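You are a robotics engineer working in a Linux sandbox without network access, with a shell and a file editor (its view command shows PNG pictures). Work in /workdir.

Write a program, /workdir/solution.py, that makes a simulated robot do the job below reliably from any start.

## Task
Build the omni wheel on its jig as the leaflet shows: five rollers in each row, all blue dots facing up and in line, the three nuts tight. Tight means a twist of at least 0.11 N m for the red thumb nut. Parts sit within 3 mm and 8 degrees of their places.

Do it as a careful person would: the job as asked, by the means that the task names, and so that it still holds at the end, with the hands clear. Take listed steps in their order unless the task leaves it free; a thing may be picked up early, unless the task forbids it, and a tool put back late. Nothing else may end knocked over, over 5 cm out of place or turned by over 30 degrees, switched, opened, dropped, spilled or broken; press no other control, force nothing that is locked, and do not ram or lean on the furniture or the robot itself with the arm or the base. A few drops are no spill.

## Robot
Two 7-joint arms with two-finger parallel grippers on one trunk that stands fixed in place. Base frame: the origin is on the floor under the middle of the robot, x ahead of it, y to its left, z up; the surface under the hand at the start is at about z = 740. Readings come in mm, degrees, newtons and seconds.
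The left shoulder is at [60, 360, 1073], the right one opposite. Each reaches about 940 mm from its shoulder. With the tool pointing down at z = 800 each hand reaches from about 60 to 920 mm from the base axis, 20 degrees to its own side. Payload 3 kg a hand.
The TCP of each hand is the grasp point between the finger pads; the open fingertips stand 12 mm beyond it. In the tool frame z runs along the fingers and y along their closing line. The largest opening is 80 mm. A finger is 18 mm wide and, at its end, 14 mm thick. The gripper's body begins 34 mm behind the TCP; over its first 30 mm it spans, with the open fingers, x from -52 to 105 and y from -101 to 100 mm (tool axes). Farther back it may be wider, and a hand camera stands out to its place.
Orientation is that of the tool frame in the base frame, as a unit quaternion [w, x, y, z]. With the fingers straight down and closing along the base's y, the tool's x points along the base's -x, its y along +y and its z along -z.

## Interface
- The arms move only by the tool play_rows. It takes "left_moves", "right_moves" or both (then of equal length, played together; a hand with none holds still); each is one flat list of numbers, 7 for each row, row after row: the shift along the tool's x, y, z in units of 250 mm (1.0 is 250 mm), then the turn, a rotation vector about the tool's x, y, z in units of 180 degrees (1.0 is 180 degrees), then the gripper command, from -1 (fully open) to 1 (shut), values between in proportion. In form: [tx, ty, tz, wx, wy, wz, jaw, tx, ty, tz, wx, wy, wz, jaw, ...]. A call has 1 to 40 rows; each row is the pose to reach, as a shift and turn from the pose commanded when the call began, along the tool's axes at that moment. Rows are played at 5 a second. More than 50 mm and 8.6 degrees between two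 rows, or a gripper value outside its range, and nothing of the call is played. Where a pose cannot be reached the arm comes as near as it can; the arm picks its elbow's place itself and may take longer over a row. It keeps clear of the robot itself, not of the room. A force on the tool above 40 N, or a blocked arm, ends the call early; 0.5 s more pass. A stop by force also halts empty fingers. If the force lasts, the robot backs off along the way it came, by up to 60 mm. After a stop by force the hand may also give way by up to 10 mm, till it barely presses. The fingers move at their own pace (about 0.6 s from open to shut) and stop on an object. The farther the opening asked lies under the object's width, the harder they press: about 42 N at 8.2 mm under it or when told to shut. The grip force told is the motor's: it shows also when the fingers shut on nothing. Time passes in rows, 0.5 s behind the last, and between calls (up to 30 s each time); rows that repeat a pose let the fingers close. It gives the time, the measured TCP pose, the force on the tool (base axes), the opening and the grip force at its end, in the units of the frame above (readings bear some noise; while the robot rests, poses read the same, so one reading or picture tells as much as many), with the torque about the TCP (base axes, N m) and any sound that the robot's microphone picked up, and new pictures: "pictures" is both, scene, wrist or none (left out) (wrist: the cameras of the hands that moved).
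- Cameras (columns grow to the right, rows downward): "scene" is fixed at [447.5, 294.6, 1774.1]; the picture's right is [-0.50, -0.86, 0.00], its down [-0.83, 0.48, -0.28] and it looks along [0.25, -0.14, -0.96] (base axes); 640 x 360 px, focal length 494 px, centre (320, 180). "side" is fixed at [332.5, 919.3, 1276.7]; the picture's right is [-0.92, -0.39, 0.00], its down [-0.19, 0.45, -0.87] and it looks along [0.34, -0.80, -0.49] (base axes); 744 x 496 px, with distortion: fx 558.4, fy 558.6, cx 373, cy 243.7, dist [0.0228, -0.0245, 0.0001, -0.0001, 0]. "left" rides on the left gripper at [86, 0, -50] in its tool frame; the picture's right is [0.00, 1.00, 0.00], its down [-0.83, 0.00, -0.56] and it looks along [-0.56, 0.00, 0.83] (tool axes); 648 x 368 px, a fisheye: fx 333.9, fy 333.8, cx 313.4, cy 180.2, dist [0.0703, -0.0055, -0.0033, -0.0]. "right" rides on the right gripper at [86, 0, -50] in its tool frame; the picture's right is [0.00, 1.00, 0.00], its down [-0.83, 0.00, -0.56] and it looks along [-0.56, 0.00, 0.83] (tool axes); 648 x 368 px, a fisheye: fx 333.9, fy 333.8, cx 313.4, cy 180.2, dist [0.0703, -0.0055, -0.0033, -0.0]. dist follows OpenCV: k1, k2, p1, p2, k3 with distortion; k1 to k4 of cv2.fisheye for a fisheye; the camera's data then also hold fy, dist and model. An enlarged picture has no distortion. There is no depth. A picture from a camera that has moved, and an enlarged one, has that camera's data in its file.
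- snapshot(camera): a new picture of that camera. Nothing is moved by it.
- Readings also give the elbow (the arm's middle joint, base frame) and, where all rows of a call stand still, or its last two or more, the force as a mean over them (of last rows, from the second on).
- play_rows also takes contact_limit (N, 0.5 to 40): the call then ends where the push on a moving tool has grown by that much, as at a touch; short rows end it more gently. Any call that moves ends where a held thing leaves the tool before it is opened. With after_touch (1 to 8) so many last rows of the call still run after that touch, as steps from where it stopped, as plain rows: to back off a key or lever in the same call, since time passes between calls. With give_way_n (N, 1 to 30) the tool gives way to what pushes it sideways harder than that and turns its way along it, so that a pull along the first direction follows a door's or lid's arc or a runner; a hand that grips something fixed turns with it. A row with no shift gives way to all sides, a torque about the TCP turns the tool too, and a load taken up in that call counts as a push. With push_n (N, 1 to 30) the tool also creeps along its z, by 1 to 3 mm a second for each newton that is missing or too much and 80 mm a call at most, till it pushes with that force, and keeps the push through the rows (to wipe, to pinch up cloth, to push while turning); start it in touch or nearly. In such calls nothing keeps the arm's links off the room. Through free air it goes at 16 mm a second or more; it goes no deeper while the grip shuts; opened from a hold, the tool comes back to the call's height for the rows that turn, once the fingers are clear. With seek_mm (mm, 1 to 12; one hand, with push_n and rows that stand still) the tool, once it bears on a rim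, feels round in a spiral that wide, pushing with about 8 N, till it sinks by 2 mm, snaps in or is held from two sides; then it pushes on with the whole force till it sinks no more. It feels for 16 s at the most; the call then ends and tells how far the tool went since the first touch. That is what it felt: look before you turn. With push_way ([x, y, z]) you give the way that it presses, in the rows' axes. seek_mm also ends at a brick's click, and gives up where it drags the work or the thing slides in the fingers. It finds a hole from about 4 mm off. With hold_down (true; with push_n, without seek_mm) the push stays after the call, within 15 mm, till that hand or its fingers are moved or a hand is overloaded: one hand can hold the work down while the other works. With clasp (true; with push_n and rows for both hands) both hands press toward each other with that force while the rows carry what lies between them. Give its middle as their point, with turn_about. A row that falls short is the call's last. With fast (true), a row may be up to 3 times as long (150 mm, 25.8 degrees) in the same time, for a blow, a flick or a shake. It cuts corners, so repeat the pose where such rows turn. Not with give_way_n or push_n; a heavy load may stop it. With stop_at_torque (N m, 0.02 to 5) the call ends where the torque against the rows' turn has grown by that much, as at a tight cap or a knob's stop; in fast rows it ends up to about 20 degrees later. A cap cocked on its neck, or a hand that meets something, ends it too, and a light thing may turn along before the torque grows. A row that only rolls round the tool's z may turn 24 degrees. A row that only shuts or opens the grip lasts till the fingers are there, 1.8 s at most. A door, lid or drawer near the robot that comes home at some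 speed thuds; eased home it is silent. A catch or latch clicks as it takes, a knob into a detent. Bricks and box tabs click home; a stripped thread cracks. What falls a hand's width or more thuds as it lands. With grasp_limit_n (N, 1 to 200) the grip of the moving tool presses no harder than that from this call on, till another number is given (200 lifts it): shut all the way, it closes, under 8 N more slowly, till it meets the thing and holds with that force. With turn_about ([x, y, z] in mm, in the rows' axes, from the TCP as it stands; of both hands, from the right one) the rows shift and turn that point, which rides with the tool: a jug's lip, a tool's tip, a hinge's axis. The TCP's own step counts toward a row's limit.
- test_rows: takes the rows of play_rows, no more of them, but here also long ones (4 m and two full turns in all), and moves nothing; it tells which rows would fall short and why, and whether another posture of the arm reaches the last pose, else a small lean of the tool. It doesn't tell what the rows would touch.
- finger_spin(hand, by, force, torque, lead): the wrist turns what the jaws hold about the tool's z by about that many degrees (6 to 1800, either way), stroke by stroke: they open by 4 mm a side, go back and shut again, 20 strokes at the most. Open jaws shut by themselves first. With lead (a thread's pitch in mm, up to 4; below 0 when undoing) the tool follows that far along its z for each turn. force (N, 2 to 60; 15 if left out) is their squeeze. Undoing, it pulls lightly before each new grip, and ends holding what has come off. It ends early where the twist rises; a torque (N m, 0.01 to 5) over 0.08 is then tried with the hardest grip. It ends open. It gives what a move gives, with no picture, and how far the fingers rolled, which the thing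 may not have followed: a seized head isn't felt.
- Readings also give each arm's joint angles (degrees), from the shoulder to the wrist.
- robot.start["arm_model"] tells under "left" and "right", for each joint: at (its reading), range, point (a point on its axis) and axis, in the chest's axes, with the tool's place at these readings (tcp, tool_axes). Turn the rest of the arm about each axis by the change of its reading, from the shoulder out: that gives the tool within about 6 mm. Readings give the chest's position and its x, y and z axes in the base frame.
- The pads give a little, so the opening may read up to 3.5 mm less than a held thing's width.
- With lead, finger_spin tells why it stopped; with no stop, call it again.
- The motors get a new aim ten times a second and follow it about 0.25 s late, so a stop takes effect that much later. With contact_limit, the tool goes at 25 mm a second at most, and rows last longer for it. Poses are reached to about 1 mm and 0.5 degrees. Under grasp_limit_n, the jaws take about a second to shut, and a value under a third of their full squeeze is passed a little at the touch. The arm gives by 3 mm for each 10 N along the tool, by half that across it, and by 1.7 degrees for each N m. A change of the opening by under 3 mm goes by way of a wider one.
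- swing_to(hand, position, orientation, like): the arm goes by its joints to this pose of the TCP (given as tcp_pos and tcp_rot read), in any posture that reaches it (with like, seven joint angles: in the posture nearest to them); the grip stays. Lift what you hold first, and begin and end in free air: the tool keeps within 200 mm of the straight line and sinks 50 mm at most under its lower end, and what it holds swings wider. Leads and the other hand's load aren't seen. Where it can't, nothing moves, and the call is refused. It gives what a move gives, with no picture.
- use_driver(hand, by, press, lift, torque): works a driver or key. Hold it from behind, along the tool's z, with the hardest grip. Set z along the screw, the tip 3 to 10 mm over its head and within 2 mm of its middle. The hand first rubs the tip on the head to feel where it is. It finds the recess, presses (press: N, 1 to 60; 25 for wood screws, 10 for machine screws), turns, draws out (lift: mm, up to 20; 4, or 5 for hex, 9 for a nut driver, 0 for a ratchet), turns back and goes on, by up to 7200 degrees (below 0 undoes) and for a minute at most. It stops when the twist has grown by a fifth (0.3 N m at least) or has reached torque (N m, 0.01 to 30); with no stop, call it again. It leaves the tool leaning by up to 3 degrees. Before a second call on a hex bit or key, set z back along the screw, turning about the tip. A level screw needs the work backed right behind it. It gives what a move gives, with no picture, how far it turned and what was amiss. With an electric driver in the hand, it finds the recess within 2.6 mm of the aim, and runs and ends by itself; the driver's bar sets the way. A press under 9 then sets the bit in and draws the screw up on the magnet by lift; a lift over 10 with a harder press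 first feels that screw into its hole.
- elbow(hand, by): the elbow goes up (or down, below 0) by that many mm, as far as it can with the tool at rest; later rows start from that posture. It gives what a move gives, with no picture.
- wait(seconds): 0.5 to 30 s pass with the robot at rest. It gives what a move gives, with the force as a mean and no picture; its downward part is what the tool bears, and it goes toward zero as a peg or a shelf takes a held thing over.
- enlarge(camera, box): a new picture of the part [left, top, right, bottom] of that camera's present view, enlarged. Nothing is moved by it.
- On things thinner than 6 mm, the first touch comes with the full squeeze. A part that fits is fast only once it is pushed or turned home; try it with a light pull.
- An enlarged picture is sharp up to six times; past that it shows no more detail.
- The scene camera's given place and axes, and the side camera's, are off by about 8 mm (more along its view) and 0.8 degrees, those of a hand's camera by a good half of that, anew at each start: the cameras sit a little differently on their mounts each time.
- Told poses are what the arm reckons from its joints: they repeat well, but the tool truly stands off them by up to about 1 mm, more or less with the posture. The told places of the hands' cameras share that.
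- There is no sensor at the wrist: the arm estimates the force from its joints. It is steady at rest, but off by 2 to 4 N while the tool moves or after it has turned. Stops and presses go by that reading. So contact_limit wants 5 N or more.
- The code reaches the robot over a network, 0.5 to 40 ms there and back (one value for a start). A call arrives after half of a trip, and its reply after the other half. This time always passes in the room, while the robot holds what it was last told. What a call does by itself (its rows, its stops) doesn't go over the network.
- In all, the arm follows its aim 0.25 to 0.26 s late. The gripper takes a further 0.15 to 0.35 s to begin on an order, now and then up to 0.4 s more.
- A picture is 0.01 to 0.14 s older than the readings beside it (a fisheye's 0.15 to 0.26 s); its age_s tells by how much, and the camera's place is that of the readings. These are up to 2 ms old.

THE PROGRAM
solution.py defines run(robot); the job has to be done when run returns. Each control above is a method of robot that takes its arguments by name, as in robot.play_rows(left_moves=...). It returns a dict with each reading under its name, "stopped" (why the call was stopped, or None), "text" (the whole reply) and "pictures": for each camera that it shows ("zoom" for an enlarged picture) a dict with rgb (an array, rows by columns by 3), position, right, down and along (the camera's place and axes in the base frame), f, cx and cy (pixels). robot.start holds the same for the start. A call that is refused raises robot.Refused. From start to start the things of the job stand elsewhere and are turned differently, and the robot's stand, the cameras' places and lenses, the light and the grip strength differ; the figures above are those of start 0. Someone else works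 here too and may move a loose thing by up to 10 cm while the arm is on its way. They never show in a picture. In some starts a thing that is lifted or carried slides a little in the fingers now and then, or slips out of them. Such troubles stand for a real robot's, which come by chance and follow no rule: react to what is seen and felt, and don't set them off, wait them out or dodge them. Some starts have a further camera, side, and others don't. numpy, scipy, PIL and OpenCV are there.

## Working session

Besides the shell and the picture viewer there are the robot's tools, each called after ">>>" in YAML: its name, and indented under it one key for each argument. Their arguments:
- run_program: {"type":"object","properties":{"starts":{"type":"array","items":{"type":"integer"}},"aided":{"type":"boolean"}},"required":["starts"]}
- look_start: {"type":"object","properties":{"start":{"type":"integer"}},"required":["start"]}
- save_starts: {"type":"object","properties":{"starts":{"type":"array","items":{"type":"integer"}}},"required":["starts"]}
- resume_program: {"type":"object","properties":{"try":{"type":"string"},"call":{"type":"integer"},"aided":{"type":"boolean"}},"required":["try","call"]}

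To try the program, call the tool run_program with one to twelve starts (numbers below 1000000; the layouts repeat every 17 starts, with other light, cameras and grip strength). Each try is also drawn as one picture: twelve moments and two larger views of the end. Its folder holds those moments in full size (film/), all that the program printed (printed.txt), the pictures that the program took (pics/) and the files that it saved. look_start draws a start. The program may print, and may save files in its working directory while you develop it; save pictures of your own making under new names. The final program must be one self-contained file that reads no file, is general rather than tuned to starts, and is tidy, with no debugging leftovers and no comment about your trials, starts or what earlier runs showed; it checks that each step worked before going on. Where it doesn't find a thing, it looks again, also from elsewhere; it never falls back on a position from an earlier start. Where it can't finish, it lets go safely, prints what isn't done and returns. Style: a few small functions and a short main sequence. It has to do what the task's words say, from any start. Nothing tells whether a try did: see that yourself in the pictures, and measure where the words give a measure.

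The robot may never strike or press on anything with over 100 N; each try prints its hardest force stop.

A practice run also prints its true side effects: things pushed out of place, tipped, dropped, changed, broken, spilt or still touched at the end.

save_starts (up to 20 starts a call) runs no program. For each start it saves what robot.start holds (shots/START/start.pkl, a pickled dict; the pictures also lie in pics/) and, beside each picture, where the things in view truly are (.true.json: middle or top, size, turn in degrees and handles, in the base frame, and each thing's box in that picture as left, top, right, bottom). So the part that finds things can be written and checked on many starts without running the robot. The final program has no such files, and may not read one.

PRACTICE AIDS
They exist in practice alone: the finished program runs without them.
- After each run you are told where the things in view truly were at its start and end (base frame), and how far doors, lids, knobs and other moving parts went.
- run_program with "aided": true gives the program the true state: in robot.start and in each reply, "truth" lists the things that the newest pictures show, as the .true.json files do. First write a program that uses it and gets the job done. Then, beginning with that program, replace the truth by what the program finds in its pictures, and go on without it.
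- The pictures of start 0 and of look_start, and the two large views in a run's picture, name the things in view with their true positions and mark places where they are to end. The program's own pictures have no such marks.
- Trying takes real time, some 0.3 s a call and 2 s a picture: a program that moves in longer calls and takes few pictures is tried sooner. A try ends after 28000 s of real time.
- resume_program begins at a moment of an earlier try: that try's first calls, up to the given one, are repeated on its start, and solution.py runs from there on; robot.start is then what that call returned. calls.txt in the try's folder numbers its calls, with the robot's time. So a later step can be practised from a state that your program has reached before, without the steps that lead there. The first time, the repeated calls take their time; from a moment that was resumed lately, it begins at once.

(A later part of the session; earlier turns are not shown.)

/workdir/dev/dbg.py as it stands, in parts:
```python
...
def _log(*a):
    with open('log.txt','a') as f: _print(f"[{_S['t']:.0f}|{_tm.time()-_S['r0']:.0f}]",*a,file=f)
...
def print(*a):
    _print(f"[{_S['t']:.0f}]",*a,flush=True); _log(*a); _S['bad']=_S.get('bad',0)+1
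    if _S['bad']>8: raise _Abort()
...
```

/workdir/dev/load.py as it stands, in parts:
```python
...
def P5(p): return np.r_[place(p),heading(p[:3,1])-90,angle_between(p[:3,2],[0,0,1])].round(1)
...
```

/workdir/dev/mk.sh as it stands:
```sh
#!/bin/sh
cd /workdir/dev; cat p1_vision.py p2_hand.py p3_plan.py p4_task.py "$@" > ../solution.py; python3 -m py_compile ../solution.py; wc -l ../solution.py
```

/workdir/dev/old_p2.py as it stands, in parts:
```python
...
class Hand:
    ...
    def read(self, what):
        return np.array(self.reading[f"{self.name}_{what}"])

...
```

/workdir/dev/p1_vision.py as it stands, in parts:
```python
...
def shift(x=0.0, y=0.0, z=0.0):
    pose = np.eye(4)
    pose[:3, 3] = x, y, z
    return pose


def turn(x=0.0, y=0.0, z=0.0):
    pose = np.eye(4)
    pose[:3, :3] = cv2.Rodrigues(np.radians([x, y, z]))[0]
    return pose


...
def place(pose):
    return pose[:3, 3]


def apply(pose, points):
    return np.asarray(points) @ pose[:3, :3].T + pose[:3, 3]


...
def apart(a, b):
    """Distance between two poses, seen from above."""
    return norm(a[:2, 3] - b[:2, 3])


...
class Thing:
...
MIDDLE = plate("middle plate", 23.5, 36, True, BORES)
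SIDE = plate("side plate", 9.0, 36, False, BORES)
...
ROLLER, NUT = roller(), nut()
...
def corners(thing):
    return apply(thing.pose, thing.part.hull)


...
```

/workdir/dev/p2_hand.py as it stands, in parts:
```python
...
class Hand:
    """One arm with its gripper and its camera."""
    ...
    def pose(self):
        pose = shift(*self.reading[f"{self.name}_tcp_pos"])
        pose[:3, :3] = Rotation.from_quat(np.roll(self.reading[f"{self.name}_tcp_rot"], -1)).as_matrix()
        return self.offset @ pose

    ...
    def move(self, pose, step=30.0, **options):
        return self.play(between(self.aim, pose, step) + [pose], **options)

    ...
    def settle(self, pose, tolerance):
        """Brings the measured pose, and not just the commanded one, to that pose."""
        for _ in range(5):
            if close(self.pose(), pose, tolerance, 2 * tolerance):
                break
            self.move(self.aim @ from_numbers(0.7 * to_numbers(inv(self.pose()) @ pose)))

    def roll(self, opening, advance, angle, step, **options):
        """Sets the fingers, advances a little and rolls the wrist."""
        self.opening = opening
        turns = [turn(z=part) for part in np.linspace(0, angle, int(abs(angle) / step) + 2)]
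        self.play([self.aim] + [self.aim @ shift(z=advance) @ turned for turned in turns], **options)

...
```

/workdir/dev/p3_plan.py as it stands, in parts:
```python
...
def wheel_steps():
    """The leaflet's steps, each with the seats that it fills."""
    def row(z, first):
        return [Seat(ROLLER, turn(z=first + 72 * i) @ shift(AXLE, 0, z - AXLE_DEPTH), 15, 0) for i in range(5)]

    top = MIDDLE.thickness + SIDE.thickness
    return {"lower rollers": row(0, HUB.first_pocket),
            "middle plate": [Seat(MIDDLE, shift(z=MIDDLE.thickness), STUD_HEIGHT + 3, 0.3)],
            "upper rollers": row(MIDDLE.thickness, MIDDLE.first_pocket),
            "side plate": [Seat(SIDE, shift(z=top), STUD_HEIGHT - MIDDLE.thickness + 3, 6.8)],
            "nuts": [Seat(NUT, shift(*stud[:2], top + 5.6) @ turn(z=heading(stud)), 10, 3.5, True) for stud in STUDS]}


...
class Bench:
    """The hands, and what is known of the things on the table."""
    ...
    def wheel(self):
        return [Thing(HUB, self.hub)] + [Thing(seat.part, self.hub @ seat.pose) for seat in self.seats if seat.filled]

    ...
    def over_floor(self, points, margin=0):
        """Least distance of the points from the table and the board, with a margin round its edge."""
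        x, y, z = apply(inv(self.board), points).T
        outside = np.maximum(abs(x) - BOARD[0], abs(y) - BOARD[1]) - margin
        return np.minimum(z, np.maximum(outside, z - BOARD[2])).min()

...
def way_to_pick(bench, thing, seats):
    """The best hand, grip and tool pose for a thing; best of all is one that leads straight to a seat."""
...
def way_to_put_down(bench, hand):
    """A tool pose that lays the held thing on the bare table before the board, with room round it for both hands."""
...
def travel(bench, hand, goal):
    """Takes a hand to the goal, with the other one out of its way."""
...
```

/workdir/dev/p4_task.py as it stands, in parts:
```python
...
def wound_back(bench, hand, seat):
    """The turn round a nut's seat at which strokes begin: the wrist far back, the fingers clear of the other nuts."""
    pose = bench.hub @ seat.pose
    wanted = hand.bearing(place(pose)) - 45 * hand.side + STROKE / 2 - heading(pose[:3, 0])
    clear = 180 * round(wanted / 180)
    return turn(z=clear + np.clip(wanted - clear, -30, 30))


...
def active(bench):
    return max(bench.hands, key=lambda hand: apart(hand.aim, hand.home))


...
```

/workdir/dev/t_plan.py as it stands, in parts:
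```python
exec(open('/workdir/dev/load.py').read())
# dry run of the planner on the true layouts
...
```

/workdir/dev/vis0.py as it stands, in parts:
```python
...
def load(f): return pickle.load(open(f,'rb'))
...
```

```bash
cd /workdir/dev; cat > torque_test.py <<'E'
_ds=do_step
def do_step(b,s):
    _ds(b,s)
    if s[0].part is not NUT: return
    h=active(b); grip=NUT.grips[0]
    def yaw(point):
        T=h.robot.snapshot(camera=h.name)['truth']
        return [(t['name'][:10],t['centre'],t.get('yaw'),t['tilt']) for t in T if 'roller' not in t['name'] and 'plate' not in t['name'] and norm(np.array(t['centre'])[:2]-point[:2])<25]
    for seat in s:
        tool=b.hub@seat.pose@wound_back(b,h,seat)@shift(z=.8)@grip.pose; h.opening=21
        travel(b,h,shift(z=40)@tool); _log('YAW',yaw(place(tool)))
        h.move(tool,5,contact_limit=9); h.settle(tool,.35)
        h.roll(0,0,60,8,grasp_limit_n=16); h.roll(21,0,-60,23); _log('YAW 16N',yaw(place(tool)))
        h.roll(0,0,60,8,grasp_limit_n=200); h.roll(21,0,-60,23); _log('YAW full',yaw(place(tool)))
        h.move(shift(z=40)@h.aim,14)
E
cat > t_mc.py <<'E'
exec(open('/workdir/dev/load.py').read())
rng=np.random.default_rng(int(sys.argv[1])); kind=sys.argv[2]
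robot=types.SimpleNamespace(start=pickle.load(open('/workdir/shots/0/start.pkl','rb')))
hands=[Hand(robot,'right'),Hand(robot,'left')]
for h in hands: h.aim=h.home
n=bad=0
while n<int(sys.argv[3]):
    steps=wheel_steps(); hub=shift(rng.choice([675,675,675,725]),rng.choice([130,80,30,-20,-70,-170]),778.6)
    b=Bench(hands,hub,sum(steps.values(),[]))
    pl=[Thing(MIDDLE,hub@shift(72,190,6.9)),Thing(SIDE,hub@shift(72,-190,-7.6))]
    b.posts+=[(place(t.pose),31,-t.part.thickness) for t in pl]
    x,y=rng.uniform(390,850),rng.uniform(-530,530)
    if np.hypot(x,y)>852 or np.hypot(x,y)<400: continue
    yaw=rng.uniform(0,180); part=ROLLER if kind=='r' else NUT
    p=shift(x,y,770)@turn(z=yaw)@turn(y=90 if kind=='l' else 0)
    if min(apart(p,t.pose) for t in pl+b.wheel())<(100 if kind=='r' else 62): continue
    th=Thing(part,p)
    for _ in range(40): th.pose=shift(z=-b.over_floor(corners(th)))@th.pose
    u,v,_=apply(inv(b.board),place(p)); out=max(abs(u)-170,abs(v)-340)
    if out>0 and corners(th)[:,2].min()>741: continue
    hard=abs(out)<30 or x>740 or min(apart(p,t.pose) for t in pl+b.wheel())<125
    n+=1
    if not hard: continue
    b.loose=pl+[th]; seats=steps['lower rollers' if kind=='r' else 'nuts']
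    way=None
    if kind=='r' or apart(p,hub)<122: way=way_to_pick(b,th,seats if kind=='r' else [])
    if way is None:
        b.loose=[th] if kind!='r' else [th,pl[1]]
        for s in b.seats[:6 if kind=='r' else 12]: s.filled=True
        way=way_to_pick(b,th,seats)
    if way is None: bad+=1; print('NONE',kind,place(hub)[:2],P5(th.pose),'rel',round(u),round(v),flush=True)
    elif way[1].drawback:
        h=way[0]; h.grip=way[1]; h.load=Thing(part,inv(h.grip.pose))
        if way_to_put_down(b,h) is None: print('NOPUT',kind,part.grips.index(h.grip),flush=True)
        h.load=None
print(kind,'bad',bad,'of',n)
E
(nohup sh -c 'python3 t_mc.py 1 r 1500; python3 t_mc.py 2 n 800; python3 t_mc.py 3 l 500' > /tmp/mc.txt 2>&1 &) ; ./mk.sh dbg.py torque_test.py
```

```text
1335 ../solution.py
```

>>> run_program:
  starts: [0,3,11,1]
  aided: true

```text
start 0: the program ran to its end; ended at 2006 s after 1008 calls; force stops 1, the hardest at 40 N; side effects: none; picture: runs/018_start0/film.png
truly, at the start (base frame, mm): orange middle plate middle [747.0, 320.0, 774.0], turned -90.0 degrees; silver side plate middle [748.0, -60.0, 767.0], turned -90.0 degrees; black roller middle [462.0, -35.0, 751.0], turned 173.0 degrees; black roller middle [699.0, 462.0, 759.0], turned 32.0 degrees; black roller middle [628.0, 529.0, 751.0], turned -22.0 degrees; black roller middle [559.0, 150.0, 759.0], turned -120.0 degrees; black roller middle [613.0, 458.0, 759.0], turned -23.0 degrees; black roller middle [471.0, -138.0, 751.0], turned -138.0 degrees; black roller middle [460.0, 66.0, 751.0], turned 129.0 degrees; black roller middle [633.0, -172.0, 759.0], turned -156.0 degrees; black roller middle [785.0, 110.0, 759.0], turned 143.0 degrees; black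 roller middle [591.0, 21.0, 759.0], turned 6.0 degrees; red thumb nut middle [493.0, 344.0, 747.0], turned -92.0 degrees; red thumb nut middle [700.0, 38.0, 753.0], turned 10.0 degrees; red thumb nut middle [703.0, 230.0, 753.0], turned 94.0 degrees; silver wheel hub middle [674.0, 130.0, 791.0], turned -90.0 degrees
truly, at the end (base frame, mm): orange middle plate middle [682.0, 132.0, 790.0], turned -92.0 degrees; silver side plate middle [683.0, 132.0, 807.0], turned -92.0 degrees; black roller middle [668.0, 180.0, 799.0], turned -164.0 degrees; black roller middle [722.0, 101.0, 799.0], turned 52.0 degrees; black roller middle [664.0, 84.0, 799.0], turned -20.0 degrees; black roller middle [733.0, 130.0, 776.0], turned -92.0 degrees; black roller middle [724.0, 160.0, 799.0], turned -56.0 degrees; black roller middle [631.0, 134.0, 799.0], turned -92.0 degrees; black roller middle [639.0, 104.0, 776.0], turned 124.0 degrees; black roller middle [695.0, 83.0, 776.0], turned 16.0 degrees; black roller middle [700.0, 180.0, 776.0], turned 160.0 degrees; black roller middle [642.0, 163.0, 776.0], turned 52.0 degrees; red thumb nut middle [672.0, 151.0, 817.0], turned 171.0 degrees; red thumb nut middle [670.0, 114.0, 817.0], turned 93.0 degrees; red thumb nut middle [703.0, 131.0, 817.0], turned 39.0 degrees
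[129] Trying again: the roller is no longer there.
[687] Trying again: the nut doesn't get tight.
[856] Trying again: the nut doesn't get tight.
[1026] Trying again: the nut doesn't get tight.
[1192] Trying again: the nut doesn't get tight.
[1366] Trying again: the nut doesn't get tight.
[1541] Trying again: the nut doesn't get tight.
[2000] The wheel is built.

start 3: the program ran to its end; ended at 1013 s after 621 calls; force stops 0; side effects: none; picture: runs/018_start3/film.png
truly, at the start (base frame, mm): orange middle plate middle [797.0, 220.0, 774.0], turned -90.0 degrees; silver side plate middle [798.0, -160.0, 767.0], turned -90.0 degrees; black roller middle [587.0, -109.0, 759.0], turned -102.0 degrees; black roller middle [559.0, 168.0, 759.0], turned -85.0 degrees; black roller middle [659.0, 346.0, 759.0], turned -9.0 degrees; black roller middle [512.0, 107.0, 751.0], turned 162.0 degrees; black roller middle [763.0, 344.0, 759.0], turned 162.0 degrees; black roller middle [521.0, 36.0, 751.0], turned -89.0 degrees; black roller middle [477.0, -81.0, 751.0], turned 66.0 degrees; black roller middle [728.0, -70.0, 759.0], turned 171.0 degrees; black roller middle [844.0, 20.0, 759.0], turned -149.0 degrees; black roller middle [601.0, -182.0, 759.0], turned 101.0 degrees; red thumb nut middle [804.0, -57.0, 753.0], turned -137.0 degrees; red thumb nut middle [652.0, 62.0, 753.0], turned 16.0 degrees; red thumb nut middle [591.0, -335.0, 745.0], turned 17.0 degrees; silver wheel hub middle [724.0, 30.0, 791.0], turned -90.0 degrees
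truly, at the end (base frame, mm): orange middle plate middle [726.0, 29.0, 790.0], turned -92.0 degrees; silver side plate middle [727.0, 29.0, 807.0], turned -92.0 degrees; black roller middle [776.0, 27.0, 776.0], turned -92.0 degrees; black roller middle [708.0, -19.0, 799.0], turned 160.0 degrees; black roller middle [712.0, 77.0, 799.0], turned -164.0 degrees; black roller middle [768.0, 57.0, 799.0], turned 124.0 degrees; black roller middle [766.0, -2.0, 799.0], turned -128.0 degrees; black roller middle [685.0, 60.0, 776.0], turned -128.0 degrees; black roller middle [675.0, 30.0, 799.0], turned 88.0 degrees; black roller middle [684.0, 1.0, 776.0], turned 124.0 degrees; black roller middle [743.0, 77.0, 776.0], turned 160.0 degrees; black roller middle [740.0, -20.0, 776.0], turned -164.0 degrees; red thumb nut middle [716.0, 48.0, 817.0], turned -149.0 degrees; red thumb nut middle [747.0, 28.0, 817.0], turned 38.0 degrees; red thumb nut middle [715.0, 11.0, 817.0], turned 128.0 degrees
[268] Trying again: the roller is no longer there.
[1007] The wheel is built.

start 11: the program ran to its end; ended at 955 s after 574 calls; force stops 0; side effects: none; picture: runs/018_start11/film.png
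truly, at the start (base frame, mm): orange middle plate middle [747.0, 220.0, 774.0], turned -90.0 degrees; silver side plate middle [748.0, -160.0, 767.0], turned -90.0 degrees; black roller middle [614.0, 139.0, 759.0], turned -70.0 degrees; black roller middle [506.0, 369.0, 759.0], turned -36.0 degrees; black roller middle [522.0, 71.0, 759.0], turned -60.0 degrees; black roller middle [701.0, 336.0, 759.0], turned 80.0 degrees; black roller middle [474.0, 187.0, 751.0], turned 10.0 degrees; black roller middle [814.0, -32.0, 759.0], turned -24.0 degrees; black roller middle [516.0, -225.0, 759.0], turned 58.0 degrees; black roller middle [626.0, -257.0, 759.0], turned 77.0 degrees; black roller middle [615.0, -104.0, 759.0], turned -34.0 degrees; black roller middle [464.0, -90.0, 751.0], turned 69.0 degrees; red thumb nut middle [700.0, 85.0, 753.0], turned 38.0 degrees; red thumb nut middle [472.0, 232.0, 745.0], turned 111.0 degrees; red thumb nut middle [793.0, 87.0, 753.0], turned 120.0 degrees; silver wheel hub middle [674.0, 30.0, 791.0], turned -90.0 degrees
truly, at the end (base frame, mm): orange middle plate middle [674.0, 30.0, 790.0], turned -92.0 degrees; silver side plate middle [676.0, 30.0, 807.0], turned -92.0 degrees; black roller middle [634.0, 61.0, 776.0], turned -128.0 degrees; black roller middle [657.0, -18.0, 799.0], turned 160.0 degrees; black roller middle [725.0, 29.0, 776.0], turned -92.0 degrees; black roller middle [715.0, -1.0, 799.0], turned 52.0 degrees; black roller middle [688.0, -19.0, 776.0], turned 16.0 degrees; black roller middle [660.0, 79.0, 799.0], turned 16.0 degrees; black roller middle [717.0, 58.0, 799.0], turned 124.0 degrees; black roller middle [624.0, 31.0, 799.0], turned 88.0 degrees; black roller middle [632.0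, 2.0, 776.0], turned -56.0 degrees; black roller middle [691.0, 78.0, 776.0], turned 160.0 degrees; red thumb nut middle [663.0, 12.0, 817.0], turned 33.0 degrees; red thumb nut middle [695.0, 29.0, 817.0], turned 88.0 degrees; red thumb nut middle [664.0, 48.0, 817.0], turned 55.0 degrees
[442] Trying again: the roller is no longer there.
[950] The wheel is built.

start 1: the program ran to its end; ended at 977 s after 585 calls; force stops 1, the hardest at 40 N; side effects: none; picture: runs/018_start1/film.png
truly, at the start (base frame, mm): orange middle plate middle [747.0, 220.0, 774.0], turned -90.0 degrees; silver side plate middle [748.0, -160.0, 767.0], turned -90.0 degrees; black roller middle [387.0, 152.0, 751.0], turned 24.0 degrees; black roller middle [841.0, 204.0, 759.0], turned -108.0 degrees; black roller middle [747.0, 334.0, 759.0], turned -94.0 degrees; black roller middle [452.0, 34.0, 751.0], turned 41.0 degrees; black roller middle [697.0, 339.0, 759.0], turned -123.0 degrees; black roller middle [508.0, 196.0, 759.0], turned 67.0 degrees; black roller middle [510.0, -165.0, 759.0], turned 160.0 degrees; black roller middle [542.0, -246.0, 759.0], turned -66.0 degrees; black roller middle [792.0, 71.0, 759.0], turned 9.0 degrees; black roller middle [409.0, -174.0, 751.0], turned -92.0 degrees; red thumb nut middle [445.0, 141.0, 745.0], turned 91.0 degrees; red thumb nut middle [644.0, 114.0, 753.0], turned 155.0 degrees; red thumb nut middle [828.0, -2.0, 753.0], turned -91.0 degrees; silver wheel hub middle [674.0, 30.0, 791.0], turned -90.0 degrees
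truly, at the end (base frame, mm): orange middle plate middle [674.0, 32.0, 790.0], turned -92.0 degrees; silver side plate middle [675.0, 31.0, 807.0], turned -92.0 degrees; black roller middle [714.0, 1.0, 799.0], turned 52.0 degrees; black roller middle [632.0, 3.0, 776.0], turned -56.0 degrees; black roller middle [689.0, -17.0, 776.0], turned -164.0 degrees; black roller middle [725.0, 30.0, 776.0], turned 88.0 degrees; black roller middle [660.0, 80.0, 799.0], turned -164.0 degrees; black roller middle [623.0, 34.0, 799.0], turned 88.0 degrees; black roller middle [691.0, 79.0, 776.0], turned 160.0 degrees; black roller middle [657.0, -16.0, 799.0], turned -20.0 degrees; black roller middle [634.0, 62.0, 776.0], turned 52.0 degrees; black roller middle [716.0, 60.0, 799.0], turned -56.0 degrees; red thumb nut middle [695.0, 31.0, 817.0], turned 80.0 degrees; red thumb nut middle [663.0, 13.0, 817.0], turned -75.0 degrees; red thumb nut middle [664.0, 50.0, 817.0], turned -43.0 degrees
[141] Trying again: the roller is no longer there.
[178] Trying again: the roller is no longer there.
[972] The wheel is built.
```

```bash
cd /workdir; ls runs | tail -8; cat /tmp/mc.txt; grep -n -E "YAW|TIGHT|ROCK|Trying|force" runs/018_start0/log.txt | cut -c1-220 | head -80
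```

```text
014_start11
015_start11
016_start11
017_start11
018_start0
018_start1
018_start11
018_start3
r bad 0 of 1500
NONE n [725.  80.] [ 775.7   41.1  753.6 -219.2    0. ] rel 51 -39
n bad 1 of 800
NONE l [675. 130.] [ 711.3 -220.5  747.4 -203.2   90. ] rel 36 -351
NONE l [675.  80.] [488.4 380.2 747.4  22.8  90. ] rel -187 300
NONE l [675. -20.] [484.4 255.7 747.4  70.   90. ] rel -191 276
NONE l [725. -20.] [ 837.5  -26.7  755.4 -206.4   90. ] rel 112 -7
NONE l [725. -20.] [ 833.6  -23.8  755.4 -265.7   90. ] rel 109 -4
NONE l [675. -20.] [ 487.5  -89.7  747.4 -243.5   90. ] rel -188 -70
NONE l [675. -70.] [ 820.    11.6  755.4 -212.9   90. ] rel 145 82
NONE l [675. -20.] [806.7 -10.2 755.4  80.9  90. ] rel 132 10
NONE l [675.  30.] [814.3 -44.6 755.4  35.   90. ] rel 139 -75
NONE l [725. -70.] [634.  283.4 747.4  46.2  90. ] rel -91 353
NONE l [ 675. -170.] [826.1 -16.2 755.4  64.7  90. ] rel 151 154
NONE l [725. -20.] [ 539.9 -238.4  747.4 -256.4   90. ] rel -185 -218
NONE l [ 675. -170.] [ 793.6  -53.5  755.4 -213.1   90. ] rel 119 117
NONE l [675. 130.] [ 739.7  172.9  755.4 -203.7   90. ] rel 65 43
NONE l [675. 130.] [ 711.3 -230.8  747.4   33.4   90. ] rel 36 -361
NONE l [675. 130.] [842.5  58.4 755.4  42.   90. ] rel 167 -72
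NONE l [675.  80.] [ 595.5 -279.1  747.4 -201.6   90. ] rel -80 -359
NONE l [675. 130.] [ 813.7  181.1  755.4 -222.8   90. ] rel 139 51
NONE l [675. 130.] [ 489.2 -141.3  747.4 -225.    90. ] rel -186 -271
NONE l [675.  30.] [836.9  22.6 755.4  63.5  90. ] rel 162 -7
NONE l [675.  80.] [486.5 376.1 747.4  60.3  90. ] rel -189 296
NONE l [ 675. -170.] [656.8 -95.1 755.4  49.8  90. ] rel -18 75
l bad 22 of 500
59:[129|209] Trying again: the roller is no longer there.
224:[683|1456]   play left False miss [ -1.74   0.76  -3.23   0.08   0.57 -72.53] F [3.2, -1.0, 1.5] w 12.7 ['stopped in row 19 (left hand): the force on the tool passed its limit at 40 N (the readings are from after the
226:[687|1471] Trying again: the nut doesn't get tight.
252:[856|2196] Trying again: the nut doesn't get tight.
278:[1026|2889] Trying again: the nut doesn't get tight.
304:[1192|3590] Trying again: the nut doesn't get tight.
331:[1366|4322] Trying again: the nut doesn't get tight.
358:[1541|5067] Trying again: the nut doesn't get tight.
381:[1650|5525] TIGHT
409:[1784|5916] TIGHT
439:[1927|6477] TIGHT
443:[1939|6496] YAW [('red thumb ', [703.0, 131.0, 817.0], 66.0, 0), ('silver whe', [680.0, 132.0, 791.0], -92.0, 0)]
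449:[1950|6523] YAW 16N [('red thumb ', [703.0, 131.0, 817.0], 66.0, 0), ('silver whe', [680.0, 132.0, 791.0], -92.0, 0)]
451:[1955|6550] YAW full [('red thumb ', [703.0, 131.0, 817.0], 39.0, 0), ('silver whe', [680.0, 132.0, 791.0], -92.0, 0)]
452:[1960|6556] YAW [('red thumb ', [672.0, 150.0, 817.0], -70.0, 180), ('silver whe', [680.0, 132.0, 791.0], -92.0, 0)]
454:[1972|6589] YAW 16N [('red thumb ', [672.0, 151.0, 817.0], -129.0, 180), ('silver whe', [680.0, 132.0, 791.0], -92.0, 0)]
456:[1977|6606] YAW full [('red thumb ', [672.0, 151.0, 817.0], 171.0, 180), ('silver whe', [680.0, 132.0, 791.0], -92.0, 0)]
457:[1981|6612] YAW [('red thumb ', [671.0, 114.0, 817.0], 101.0, 0), ('silver whe', [680.0, 132.0, 791.0], -92.0, 0)]
459:[1994|6654] YAW 16N [('red thumb ', [670.0, 114.0, 817.0], 101.0, 0), ('silver whe', [680.0, 132.0, 791.0], -92.0, 0)]
461:[1999|6673] YAW full [('red thumb ', [670.0, 114.0, 817.0], 93.0, 0), ('silver whe', [680.0, 132.0, 791.0], -92.0, 0)]
```

```bash
cd /workdir/dev; cat p1_vision.py
```

```text
"""Builds the omni wheel on its jig: rollers, middle plate, rollers, side plate, nuts.

Lengths are in mm and angles in degrees; a pose is a 4 x 4 matrix in the base frame.
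"""
from contextlib import suppress
from copy import copy
from dataclasses import dataclass
from itertools import product

import cv2
import numpy as np
from numpy.linalg import inv, norm
from scipy import ndimage
from scipy.optimize import least_squares
from scipy.spatial.transform import Rotation

# ---------------------------------------------------------------- the kit's measures

TABLE_Z = 740.0
BOARD = 170.0, 340.0, 8.0   # half depth, half width and thickness of the board round the jig
JIG = 30.6                  # the hub's top face over the board
RIM = 60.35                 # radius of the hub and the plates
CORE = 30.1                 # from the wheel's axis to the back of a roller's pocket
POCKET = 17.65              # half the width of a pocket
AXLE = 51.0                 # from the wheel's axis to a roller's axle
AXLE_DEPTH = 2.4            # a seated axle lies this far under the plate's top face
STUD_CIRCLE = 21.0
STUD_HEIGHT = 39.4
PITCH = 0.8
STROKE = 165                # how far the wrist turns a nut with one grip
TIGHT = 0.24                # N m as the arm reckons it, which can be 0.1 more than the nut gets


# ---------------------------------------------------------------- poses

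def shift(x=0.0, y=0.0, z=0.0):
    pose = np.eye(4)
    pose[:3, 3] = x, y, z
    return pose


def turn(x=0.0, y=0.0, z=0.0):
    pose = np.eye(4)
    pose[:3, :3] = cv2.Rodrigues(np.radians([x, y, z]))[0]
    return pose


def down(yaw=0.0, pitch=0.0):
    """Fingers down; at yaw 0 the camera is on the robot's side, and pitch lifts it over the fingers."""
    return turn(z=yaw) @ turn(y=180 + pitch)


def from_numbers(numbers):
    return shift(*numbers[:3]) @ turn(*numbers[3:])


def to_numbers(pose):
    return np.r_[pose[:3, 3], Rotation.from_matrix(pose[:3, :3]).as_rotvec(degrees=True)]


def place(pose):
    return pose[:3, 3]


def apply(pose, points):
    return np.asarray(points) @ pose[:3, :3].T + pose[:3, 3]


def moved_to(pose, point):
    return shift(*(point - place(pose))) @ pose


def heading(vector):
    return np.degrees(np.arctan2(vector[1], vector[0]))


def angle_between(a, b):
    return np.degrees(np.arccos(np.clip(np.dot(a, b) / norm(a) / norm(b), -1, 1)))


def apart(a, b):
    """Distance between two poses, seen from above."""
    return norm(a[:2, 3] - b[:2, 3])


def close(a, b, distance, angle):
    way = to_numbers(inv(a) @ b)
    return norm(way[:3]) < distance and norm(way[3:]) < angle


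def between(start, end, step):
    """Poses along the straight way from start to end, without the first."""
    way = to_numbers(inv(start) @ end)
    count = int(max(norm(way[:3]) / step, norm(way[3:]) / 8.4)) + 1
    return [start @ from_numbers(way * (i + 1) / count) for i in range(count)]


# ---------------------------------------------------------------- the parts
# Edges are arrays of point pairs: a point on the edge and one just further along it.

def line(a, b, count):
    share = np.linspace(0, 1, count + 2)[1:-1, None, None] + [[0], [0.01]]
    return np.array(a) + share * np.subtract(b, a)


def arc(middle, radius, count, start=0.0, end=360.0):
    angle = np.radians(start + (end - start) * (np.arange(count)[:, None] + [0.5, 0.51]) / count)
    return middle + radius * np.stack([np.cos(angle), np.sin(angle), 0 * angle], -1)


def ring(middle, radius, count):
    return arc(middle, radius, count)[:, 0]


def lathe(profile):
    """Corners of the solid that (radius, height) pairs sweep round z."""
    return np.vstack([ring([0, 0, z], radius, 48) for radius, z in profile])


def polar(radius, angle):
    return apply(turn(z=angle), [radius, 0, 0])


ORIGIN = np.zeros(3)
STUDS = [polar(STUD_CIRCLE, angle) for angle in (0, 120, 240)]
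DOT = polar(21.55, 60)


@dataclass(eq=False)
class Grip:
    pose: np.ndarray            # of the tool, in the part's frame
    width: float
    drawback: float = 0.0       # a part can be fitted only from a grip without one


@dataclass(eq=False)
class Part:
    name: str
    hull: np.ndarray            # corners of its convex hull
    rests: list                 # for each side that it can lie on, its attitudes there
    slack: list                 # how freely it may shift along and turn round its axes, for a fit
    twins: list                 # turns that leave it looking the same
    grips: list
    edges: np.ndarray = None    # of a plate's top face; round parts are known by their silhouette
    first_pocket: float = 0.0
    thickness: float = 0.0


@dataclass(eq=False)
class Thing:
    part: Part
    pose: np.ndarray


def plate_edges(first_pocket, slots, holes):
    pocket = [line([CORE, -POCKET, 0], [CORE, POCKET, 0], 12), arc(ORIGIN, RIM, 14, 18, 54)]
    for side in (-1, 1):
        wall, end, near, far = side * POCKET, side * 24.75, AXLE - 2.25, AXLE + 2.25
        pocket.append(line([CORE, wall, 0], [near if slots else 58, wall, 0], 8))
        if slots:
            pocket += [line([near, wall, 0], [near, end, 0], 3), line([far, wall, 0], [far, end, 0], 3),
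                       line([near, end, 0], [far, end, 0], 2)]
    edges = [apply(turn(z=first_pocket + 72 * i), np.vstack(pocket)) for i in range(5)]
    return np.vstack(edges + [arc(middle, radius, int(8 + 2 * radius)) for middle, radius in holes + [(DOT, 4.42)]])


def plate(name, thickness, first_pocket, slots, holes):
    """A plate's frame is on its top face, with x through a stud. It is held in the corners of two pockets."""
    grips = [Grip(turn(z=first_pocket + 72 * i) @ shift(16.8, 0, max(3, 13.8 - thickness)) @ down(yaw), 56)
             for i, yaw in product(range(5), (0, 180))]
    return Part(name, lathe([(RIM, 0), (RIM, -thickness), (40, -thickness), (20, -thickness)]),
                [[turn(z=angle) for angle in range(0, 72, 4)]], [9, 9, 15, 5, 5, 5], [np.eye(4)], grips,
                plate_edges(first_pocket, slots, holes), first_pocket, thickness)


def roller():
    """A roller's axle is its y axis. It is held by its end faces, over the pins, or else across the barrel."""
    barrel = lathe([(11.4 - s * s / 123, s) for s in np.linspace(-17, 17, 13)])
    twins = [turn(z=flip) @ turn(y=roll) for flip, roll in product((0, 180), range(-40, 41, 5))]
    across = [Grip(shift(y=aside) @ down(90, pitch) @ shift(z=-8.5 - abs(aside) / 9), 21.5, 1 + abs(aside) / 3)
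              for pitch, aside in product(range(-30, 41, 5), (0, -9, 9))]
    return Part("roller", apply(turn(x=90), barrel), [[turn(z=angle) for angle in range(0, 180, 10)]],
                [8, 8, 8, 8, 0.01, 8], twins, [Grip(down() @ shift(z=-15.8), 33)] + across)


def nut():
    """A nut's axis is its z axis. Slanted grips reach under things, the steepest stand a lying nut up."""
    rests = [[np.eye(4)], [turn(z=angle) @ turn(y=90) for angle in range(0, 180, 15)],
             [turn(z=angle) @ turn(y=lean) for angle, lean in product(range(0, 360, 20), (30, 60))]]
    twins = [turn(y=flip) @ turn(z=angle) for flip, angle in product((0, 180), range(0, 360, 15))]
    slanted = [Grip(shift(aside, 0, abs(pitch) / 6.2 - 4) @ down(0, pitch) @ shift(z=-12), 13, 1 + abs(aside))
               for pitch, aside in product(range(-30, 31, 10), (0, -3, 3, -6, 6))]
    steep = [Grip(shift(z=aside) @ down(0, pitch) @ shift(z=-10.5), 13, 1 + abs(aside) + 6 * (pitch == 90))
             for pitch, aside in product((70, -60, 90), (0, -3, 3))]
    by_faces = Grip(turn(x=90) @ shift(z=-8.5), 10.5, 20)
    return Part("nut", lathe([(6.65, -5.6), (7.4, -4.85), (7.4, 4.85), (6.65, 5.6)]), rests,
                [8, 8, 8, 0.7, 0.7, 0.01], twins, [Grip(down() @ shift(z=-8.5), 13), *steep, *slanted, by_faces])


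BORES = [(ORIGIN, 11.9)] + [(stud, 2.75) for stud in STUDS]
HUB = plate("hub", 14.7, 0, True, [(polar(9, 90), 2.25), (polar(9, -90), 2.25)])
MIDDLE = plate("middle plate", 23.5, 36, True, BORES)
SIDE = plate("side plate", 9.0, 36, False, BORES)
PLATES = HUB, MIDDLE, SIDE
ROLLER, NUT = roller(), nut()


def size(part):
    return norm(part.hull, axis=1).max()


def corners(thing):
    return apply(thing.pose, thing.part.hull)


# ---------------------------------------------------------------- seeing

def camera_pose(picture):
    pose = shift(*picture["position"])
    pose[:3, :3] = Rotation.from_matrix(np.c_[picture["right"], picture["down"], picture["along"]]).as_matrix()
    return pose


def project(lens, camera, points):
    """Pixels at which a camera with that pose sees the points."""
    local = apply(inv(camera), points)
    flat = local[..., :2] / np.maximum(local[..., 2:], 5.0)
    if lens.get("model") == "fisheye":
        radius = np.maximum(norm(flat, axis=-1, keepdims=True), 1e-9)
        angle = np.arctan(radius)
        flat = flat / radius * angle * np.polyval([*lens["dist"][::-1], 1], angle ** 2)
    return flat * [lens["f"], lens.get("fy", lens["f"])] + [lens["cx"] - 0.5, lens["cy"] - 0.5]


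def sample(image, pixels):
    grid = np.clip(pixels, -9, 9999).astype(np.float32).reshape(len(pixels), -1, 2)
    return cv2.remap(image, grid, None, cv2.INTER_LINEAR).reshape(pixels.shape[:-1] + image.shape[2:])


class View:
    """A hand camera's picture, with the camera's pose."""

    def __init__(self, picture, camera):
        self.picture, self.camera = picture, camera
        self.rgb = cv2.GaussianBlur(picture["rgb"].astype(np.float32), (0, 0), 1.0)
        self.tone = 16 * np.sqrt(self.rgb)
        self.clear = np.pad(np.ones(np.subtract(self.rgb.shape[:2], 6), np.float32), 3)

    def project(self, points):
        return project(self.picture, self.camera, points)

    def behind(self, bodies):
        """The same view, without what these convex bodies hide."""
        view = copy(self)
        view.clear = self.clear.copy()
        for points in bodies:
            cv2.fillConvexPoly(view.clear, cv2.convexHull(self.project(points).round().astype(np.int32)), 0)
        return view

    def sees(self, points):
        return sample(self.clear, self.project(points)) > 0.99

    def colours(self, points):
        return sample(self.rgb, self.project(points))

    def slant(self, points):
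        """Tangent of the angle between the line of sight and the vertical."""
        ray = points - place(self.camera)
        return norm(ray[..., :2], axis=-1) / np.abs(ray[..., 2])

    def pixel_size(self, point):
        return norm(point - place(self.camera)) / self.picture["f"]

    def at_height(self, points, z):
        """Where the lines of sight through the points reach that height."""
        eye = place(self.camera)
        return eye + (points - eye) * (z - eye[2]) / (points[..., 2:] - eye[2])

    def middle(self, z):
        return self.at_height(apply(self.camera, [0, 0, 100]), z)


def level_grid(middle, half, step):
    offsets = np.arange(-round(half / step), round(half / step) + 1) * step
    return middle + np.stack(np.meshgrid(offsets, offsets, [0.0], indexing="ij"), -1)[:, :, 0]


def outline(view, part, pose):
    """The part's edges as they show in this view, in the part's frame."""
    if part in PLATES:
        return part.edges
    pixels = view.project(apply(pose, part.hull))
    order = cv2.convexHull(pixels.astype(np.float32), returnPoints=False)[:, 0]
    order = np.r_[order, order[0]]
    way = np.r_[0, np.cumsum(norm(np.diff(pixels[order], axis=0), axis=1))]
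    stops = (np.arange(80)[:, None] + [0.0, 0.05]) * way[-1] / 80
    return np.stack([np.interp(stops, way, column) for column in part.hull[order].T], -1)


def find_edges(view, edges, reach):
    """For each edge: the nearest real edge within reach pixels, its normal, and its sharpness from 0 to 1."""
    pixels, further = np.moveaxis(view.project(edges), 1, 0)
    along = (further - pixels) / (norm(further - pixels, axis=1, keepdims=True) + 1e-12)
    normal = along[:, ::-1] * [-1, 1]
    steps = np.arange(-reach - 1, reach + 1.01, 0.5)
    across = pixels[:, None] + steps[:, None] * normal[:, None]
    profile = sum(sample(view.tone, across + k * along[:, None]) for k in (-1.5, 0, 1.5)) / 3
    slope = 2 * norm(np.gradient(profile, axis=1), axis=2)
    before, here, after = slope[:, :-2], slope[:, 1:-1], slope[:, 2:]
    peaks = (here > before) & (here >= after) & (here > 2.0) & (sample(view.clear, across)[:, 1:-1] > 0.99)
    sharpness = peaks * np.minimum(here / 12, 1)
    best = np.arange(len(edges)), (sharpness * np.exp(-(steps[1:-1] / reach) ** 2)).argmax(1)
    bend = np.minimum(before[best] - 2 * here[best] + after[best], -1e-6)
    offset = steps[1:-1][best[1]] + np.clip(0.25 * (before[best] - after[best]) / bend, -0.5, 0.5)
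    return pixels + offset[:, None] * normal, normal, sharpness[best] * view.sees(edges[:, 0])


def misfit(view, edges, found):
    pixels, normal, sharpness = found
    return ((view.project(edges[:, 0]) - pixels) * normal).sum(1) * (sharpness > 0)


def agreement(view, edges, roughness=0.25):
    """The share of the edges in sight that lie on an edge of the picture."""
    tolerance = max(0.9, roughness / view.pixel_size(edges.mean((0, 1))))
    found = find_edges(view, edges, 3 * tolerance)
    hits = (np.abs(misfit(view, edges, found)) < tolerance) * np.sqrt(found[2])
    return hits.sum() / max(view.sees(edges[:, 0]).sum(), 0.25 * len(edges))


def soften(errors, scale):
    """Residuals whose squares give the Cauchy loss, so that stray edges count little."""
    return np.sign(errors) * np.sqrt(np.log1p((errors / scale) ** 2))


def fit(view, part, pose, slack, reaches=(3.0, 2.0, 1.2, 0.7, 0.5)):
    """Moves the pose, within about slack along and round its own axes, till its outline fits the view."""
    change = np.zeros(6)
    for reach in reaches:
        now = pose @ from_numbers(change)
        edges, pixels = outline(view, part, now), max(2.0, reach / view.pixel_size(place(now)))
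        found = find_edges(view, apply(now, edges), pixels)

        def residuals(numbers):
            errors = misfit(view, apply(pose @ from_numbers(numbers), edges), found)
            return np.r_[found[2] * soften(errors, pixels / 4), numbers / slack]

        change = least_squares(residuals, change, max_nfev=12).x
    return pose @ from_numbers(change)


def edge_directions(view, grid):
    """Edges on a level grid as complex numbers of twice their angle, at most 1 long."""
    tone = sample(view.tone, view.project(grid))
    slope = np.gradient(tone, axis=0) + 1j * np.gradient(tone, axis=1)
    field = -(slope ** 2).sum(2) / ((np.abs(slope) ** 2).sum(2) + 16)
    return ndimage.gaussian_filter(field * ndimage.binary_erosion(view.sees(grid), iterations=2), 1.0)


def search(view, part, attitudes, middle, radius, count=1):
    """Slides the part level by up to radius round middle; gives the best matches, each at a place of its own."""
    step = max(size(part) / 50, radius / 110, view.pixel_size(middle))
    pad = round(2 * size(part) / step)
    grid = level_grid(middle, radius + pad * step, step)
    field, scores = edge_directions(view, grid), []
    span = len(field) - 2 * pad
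    for attitude in attitudes:
        pose = moved_to(attitude, middle)
        flat = (view.at_height(apply(pose, outline(view, part, pose)), middle[2]) - middle)[..., :2] / step
        weights = np.exp(-2j * np.angle((flat[:, 1] - flat[:, 0]) @ [1, 1j])).astype(np.complex64)
        cells = np.clip(flat[:, 0].round().astype(int) + pad, 0, 2 * pad)
        scores.append(sum(weight * field[i:i + span, j:j + span] for (i, j), weight in zip(cells, weights)).real)
    best, which = np.max(scores, 0), np.argmax(scores, 0)
    peaks = np.argwhere(best == ndimage.maximum_filter(best, pad))
    peaks = peaks[np.argsort(-best[tuple(peaks.T)])[:count]]
    return [moved_to(attitudes[which[i, j]], grid[i + pad, j + pad]) for i, j in peaks]


def hues(rgb):
    """Red against green and blue against green, as logarithms."""
    level = np.log(rgb + 6.0)
    return level[..., 0] - level[..., 1], level[..., 2] - level[..., 1]


def is_red(rgb):
    red, blue = hues(rgb)
    return (red > 0.3) & (red + blue > 0.33) & (red + 3 * blue > 0)


def is_orange(rgb):
    red, blue = hues(rgb)
    return (red > 0.33) & (blue < -0.22)


def is_black(rgb):
    red, blue = hues(rgb)
    return (np.abs(red) < 0.22) & (np.abs(blue - red) < 0.36) & (rgb.max(-1) < 125)


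def likeness(view, part, pose):
    """How well, from 0 to 1, outline and colour show that part there."""
    edges = outline(view, part, pose)
    merit = agreement(view, apply(pose, edges), 0.4 if part is NUT else 0.25)
    if part in PLATES:
        return merit
    right = (is_red if part is NUT else is_black)(view.colours(apply(pose, 0.7 * edges[:, 0])))
    return merit * min(1.0, right.mean() / 0.7)


def dot_contrast(view, pose):
    """How much bluer a plate is at its dot than beside it."""
    inner, outer = (apply(pose, ring(DOT, radius, 16)) for radius in (2.2, 7.0))
    if view.sees(inner).mean() < 0.5:
        return 0.0
    blueness = [-np.median(np.subtract(*hues(view.colours(points)))) for points in (inner, outer)]
    return blueness[0] - blueness[1]


def identify_plate(view, found):
    """Tells which plate has the outline that was found, and turns it by its blue dot."""
    orange = is_orange(view.colours(apply(found.pose, ring(ORIGIN, 27, 32)))).mean() > 0.5
    part = MIDDLE if orange else SIDE if agreement(view, apply(found.pose, arc(*BORES[0], 32))) > 0.55 else HUB
    turns = [found.pose @ turn(z=found.part.first_pocket - part.first_pocket + 72 * i) for i in range(5)]
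    pose = max(turns, key=lambda turned: dot_contrast(view, turned))
    return Thing(part, pose) if dot_contrast(view, pose) > 0.1 else None


def shadow(pose):
    """Corners of the dark patch under a roller, where its own edge can't be told."""
    points = apply(pose, 0.85 * ROLLER.hull)
    points[:, 2] = apply(pose, ROLLER.hull)[:, 2].min()
    return points


def recognise(view, part, near, radius):
    """The thing of that shape lying within radius of a point, if there is one; likelier poses are preferred."""
    best, best_pose = 0.0, None
    for attitudes, rise in product(part.rests, (0, 0.04, -0.04, 0.08)):
        pose, = search(view, part, attitudes, near + rise * (place(view.camera) - near), radius)
        lit = view.behind([shadow(pose)] if part is ROLLER else [])
        pose = fit(lit, part, pose, part.slack, np.geomspace(1 + size(part) / 12, 0.5, 5))
        merit = likeness(lit, part, pose)
        if merit > best + 0.04:
            best, best_pose = merit, pose
        if best > 0.88:
            break
    if best < (0.6 if part in PLATES else 0.72):
        return None
    return identify_plate(view, Thing(part, best_pose)) if part in PLATES else Thing(part, best_pose)


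def candidates(view, part, floor):
    """Places in a wide view where such a part seems to lie on a floor of that height."""
    if part in PLATES:
        poses = [fit(view, part, pose, part.slack, (6, 4, 2)) for rise in (30, 8)
                 for pose in search(view, part, part.rests[0], view.middle(floor + rise), 220, 3)]
        return [place(pose) for pose in poses
                if likeness(view, part, pose) > 0.45 and view.sees(apply(pose, part.edges[:, 0])).mean() > 0.6]
    grid = level_grid(view.middle(floor + 7), 330, 1.5)
    rgb, seen = view.colours(grid), view.sees(grid) & (view.slant(grid) < 1.2)
    if part is NUT:
        mask, width = is_red(rgb), 9
    else:
        light = rgb.max(-1)
        mask, width = (light < 0.68 * ndimage.grey_closing(light, 31)) & is_black(rgb), 13
    share = ndimage.gaussian_filter(1.0 * (mask & seen), width / 3)
    whole = ndimage.minimum_filter(seen, 2 * width)
    return list(grid[(share == ndimage.maximum_filter(share, 2 * width)) & (share > 0.3) & whole])
```

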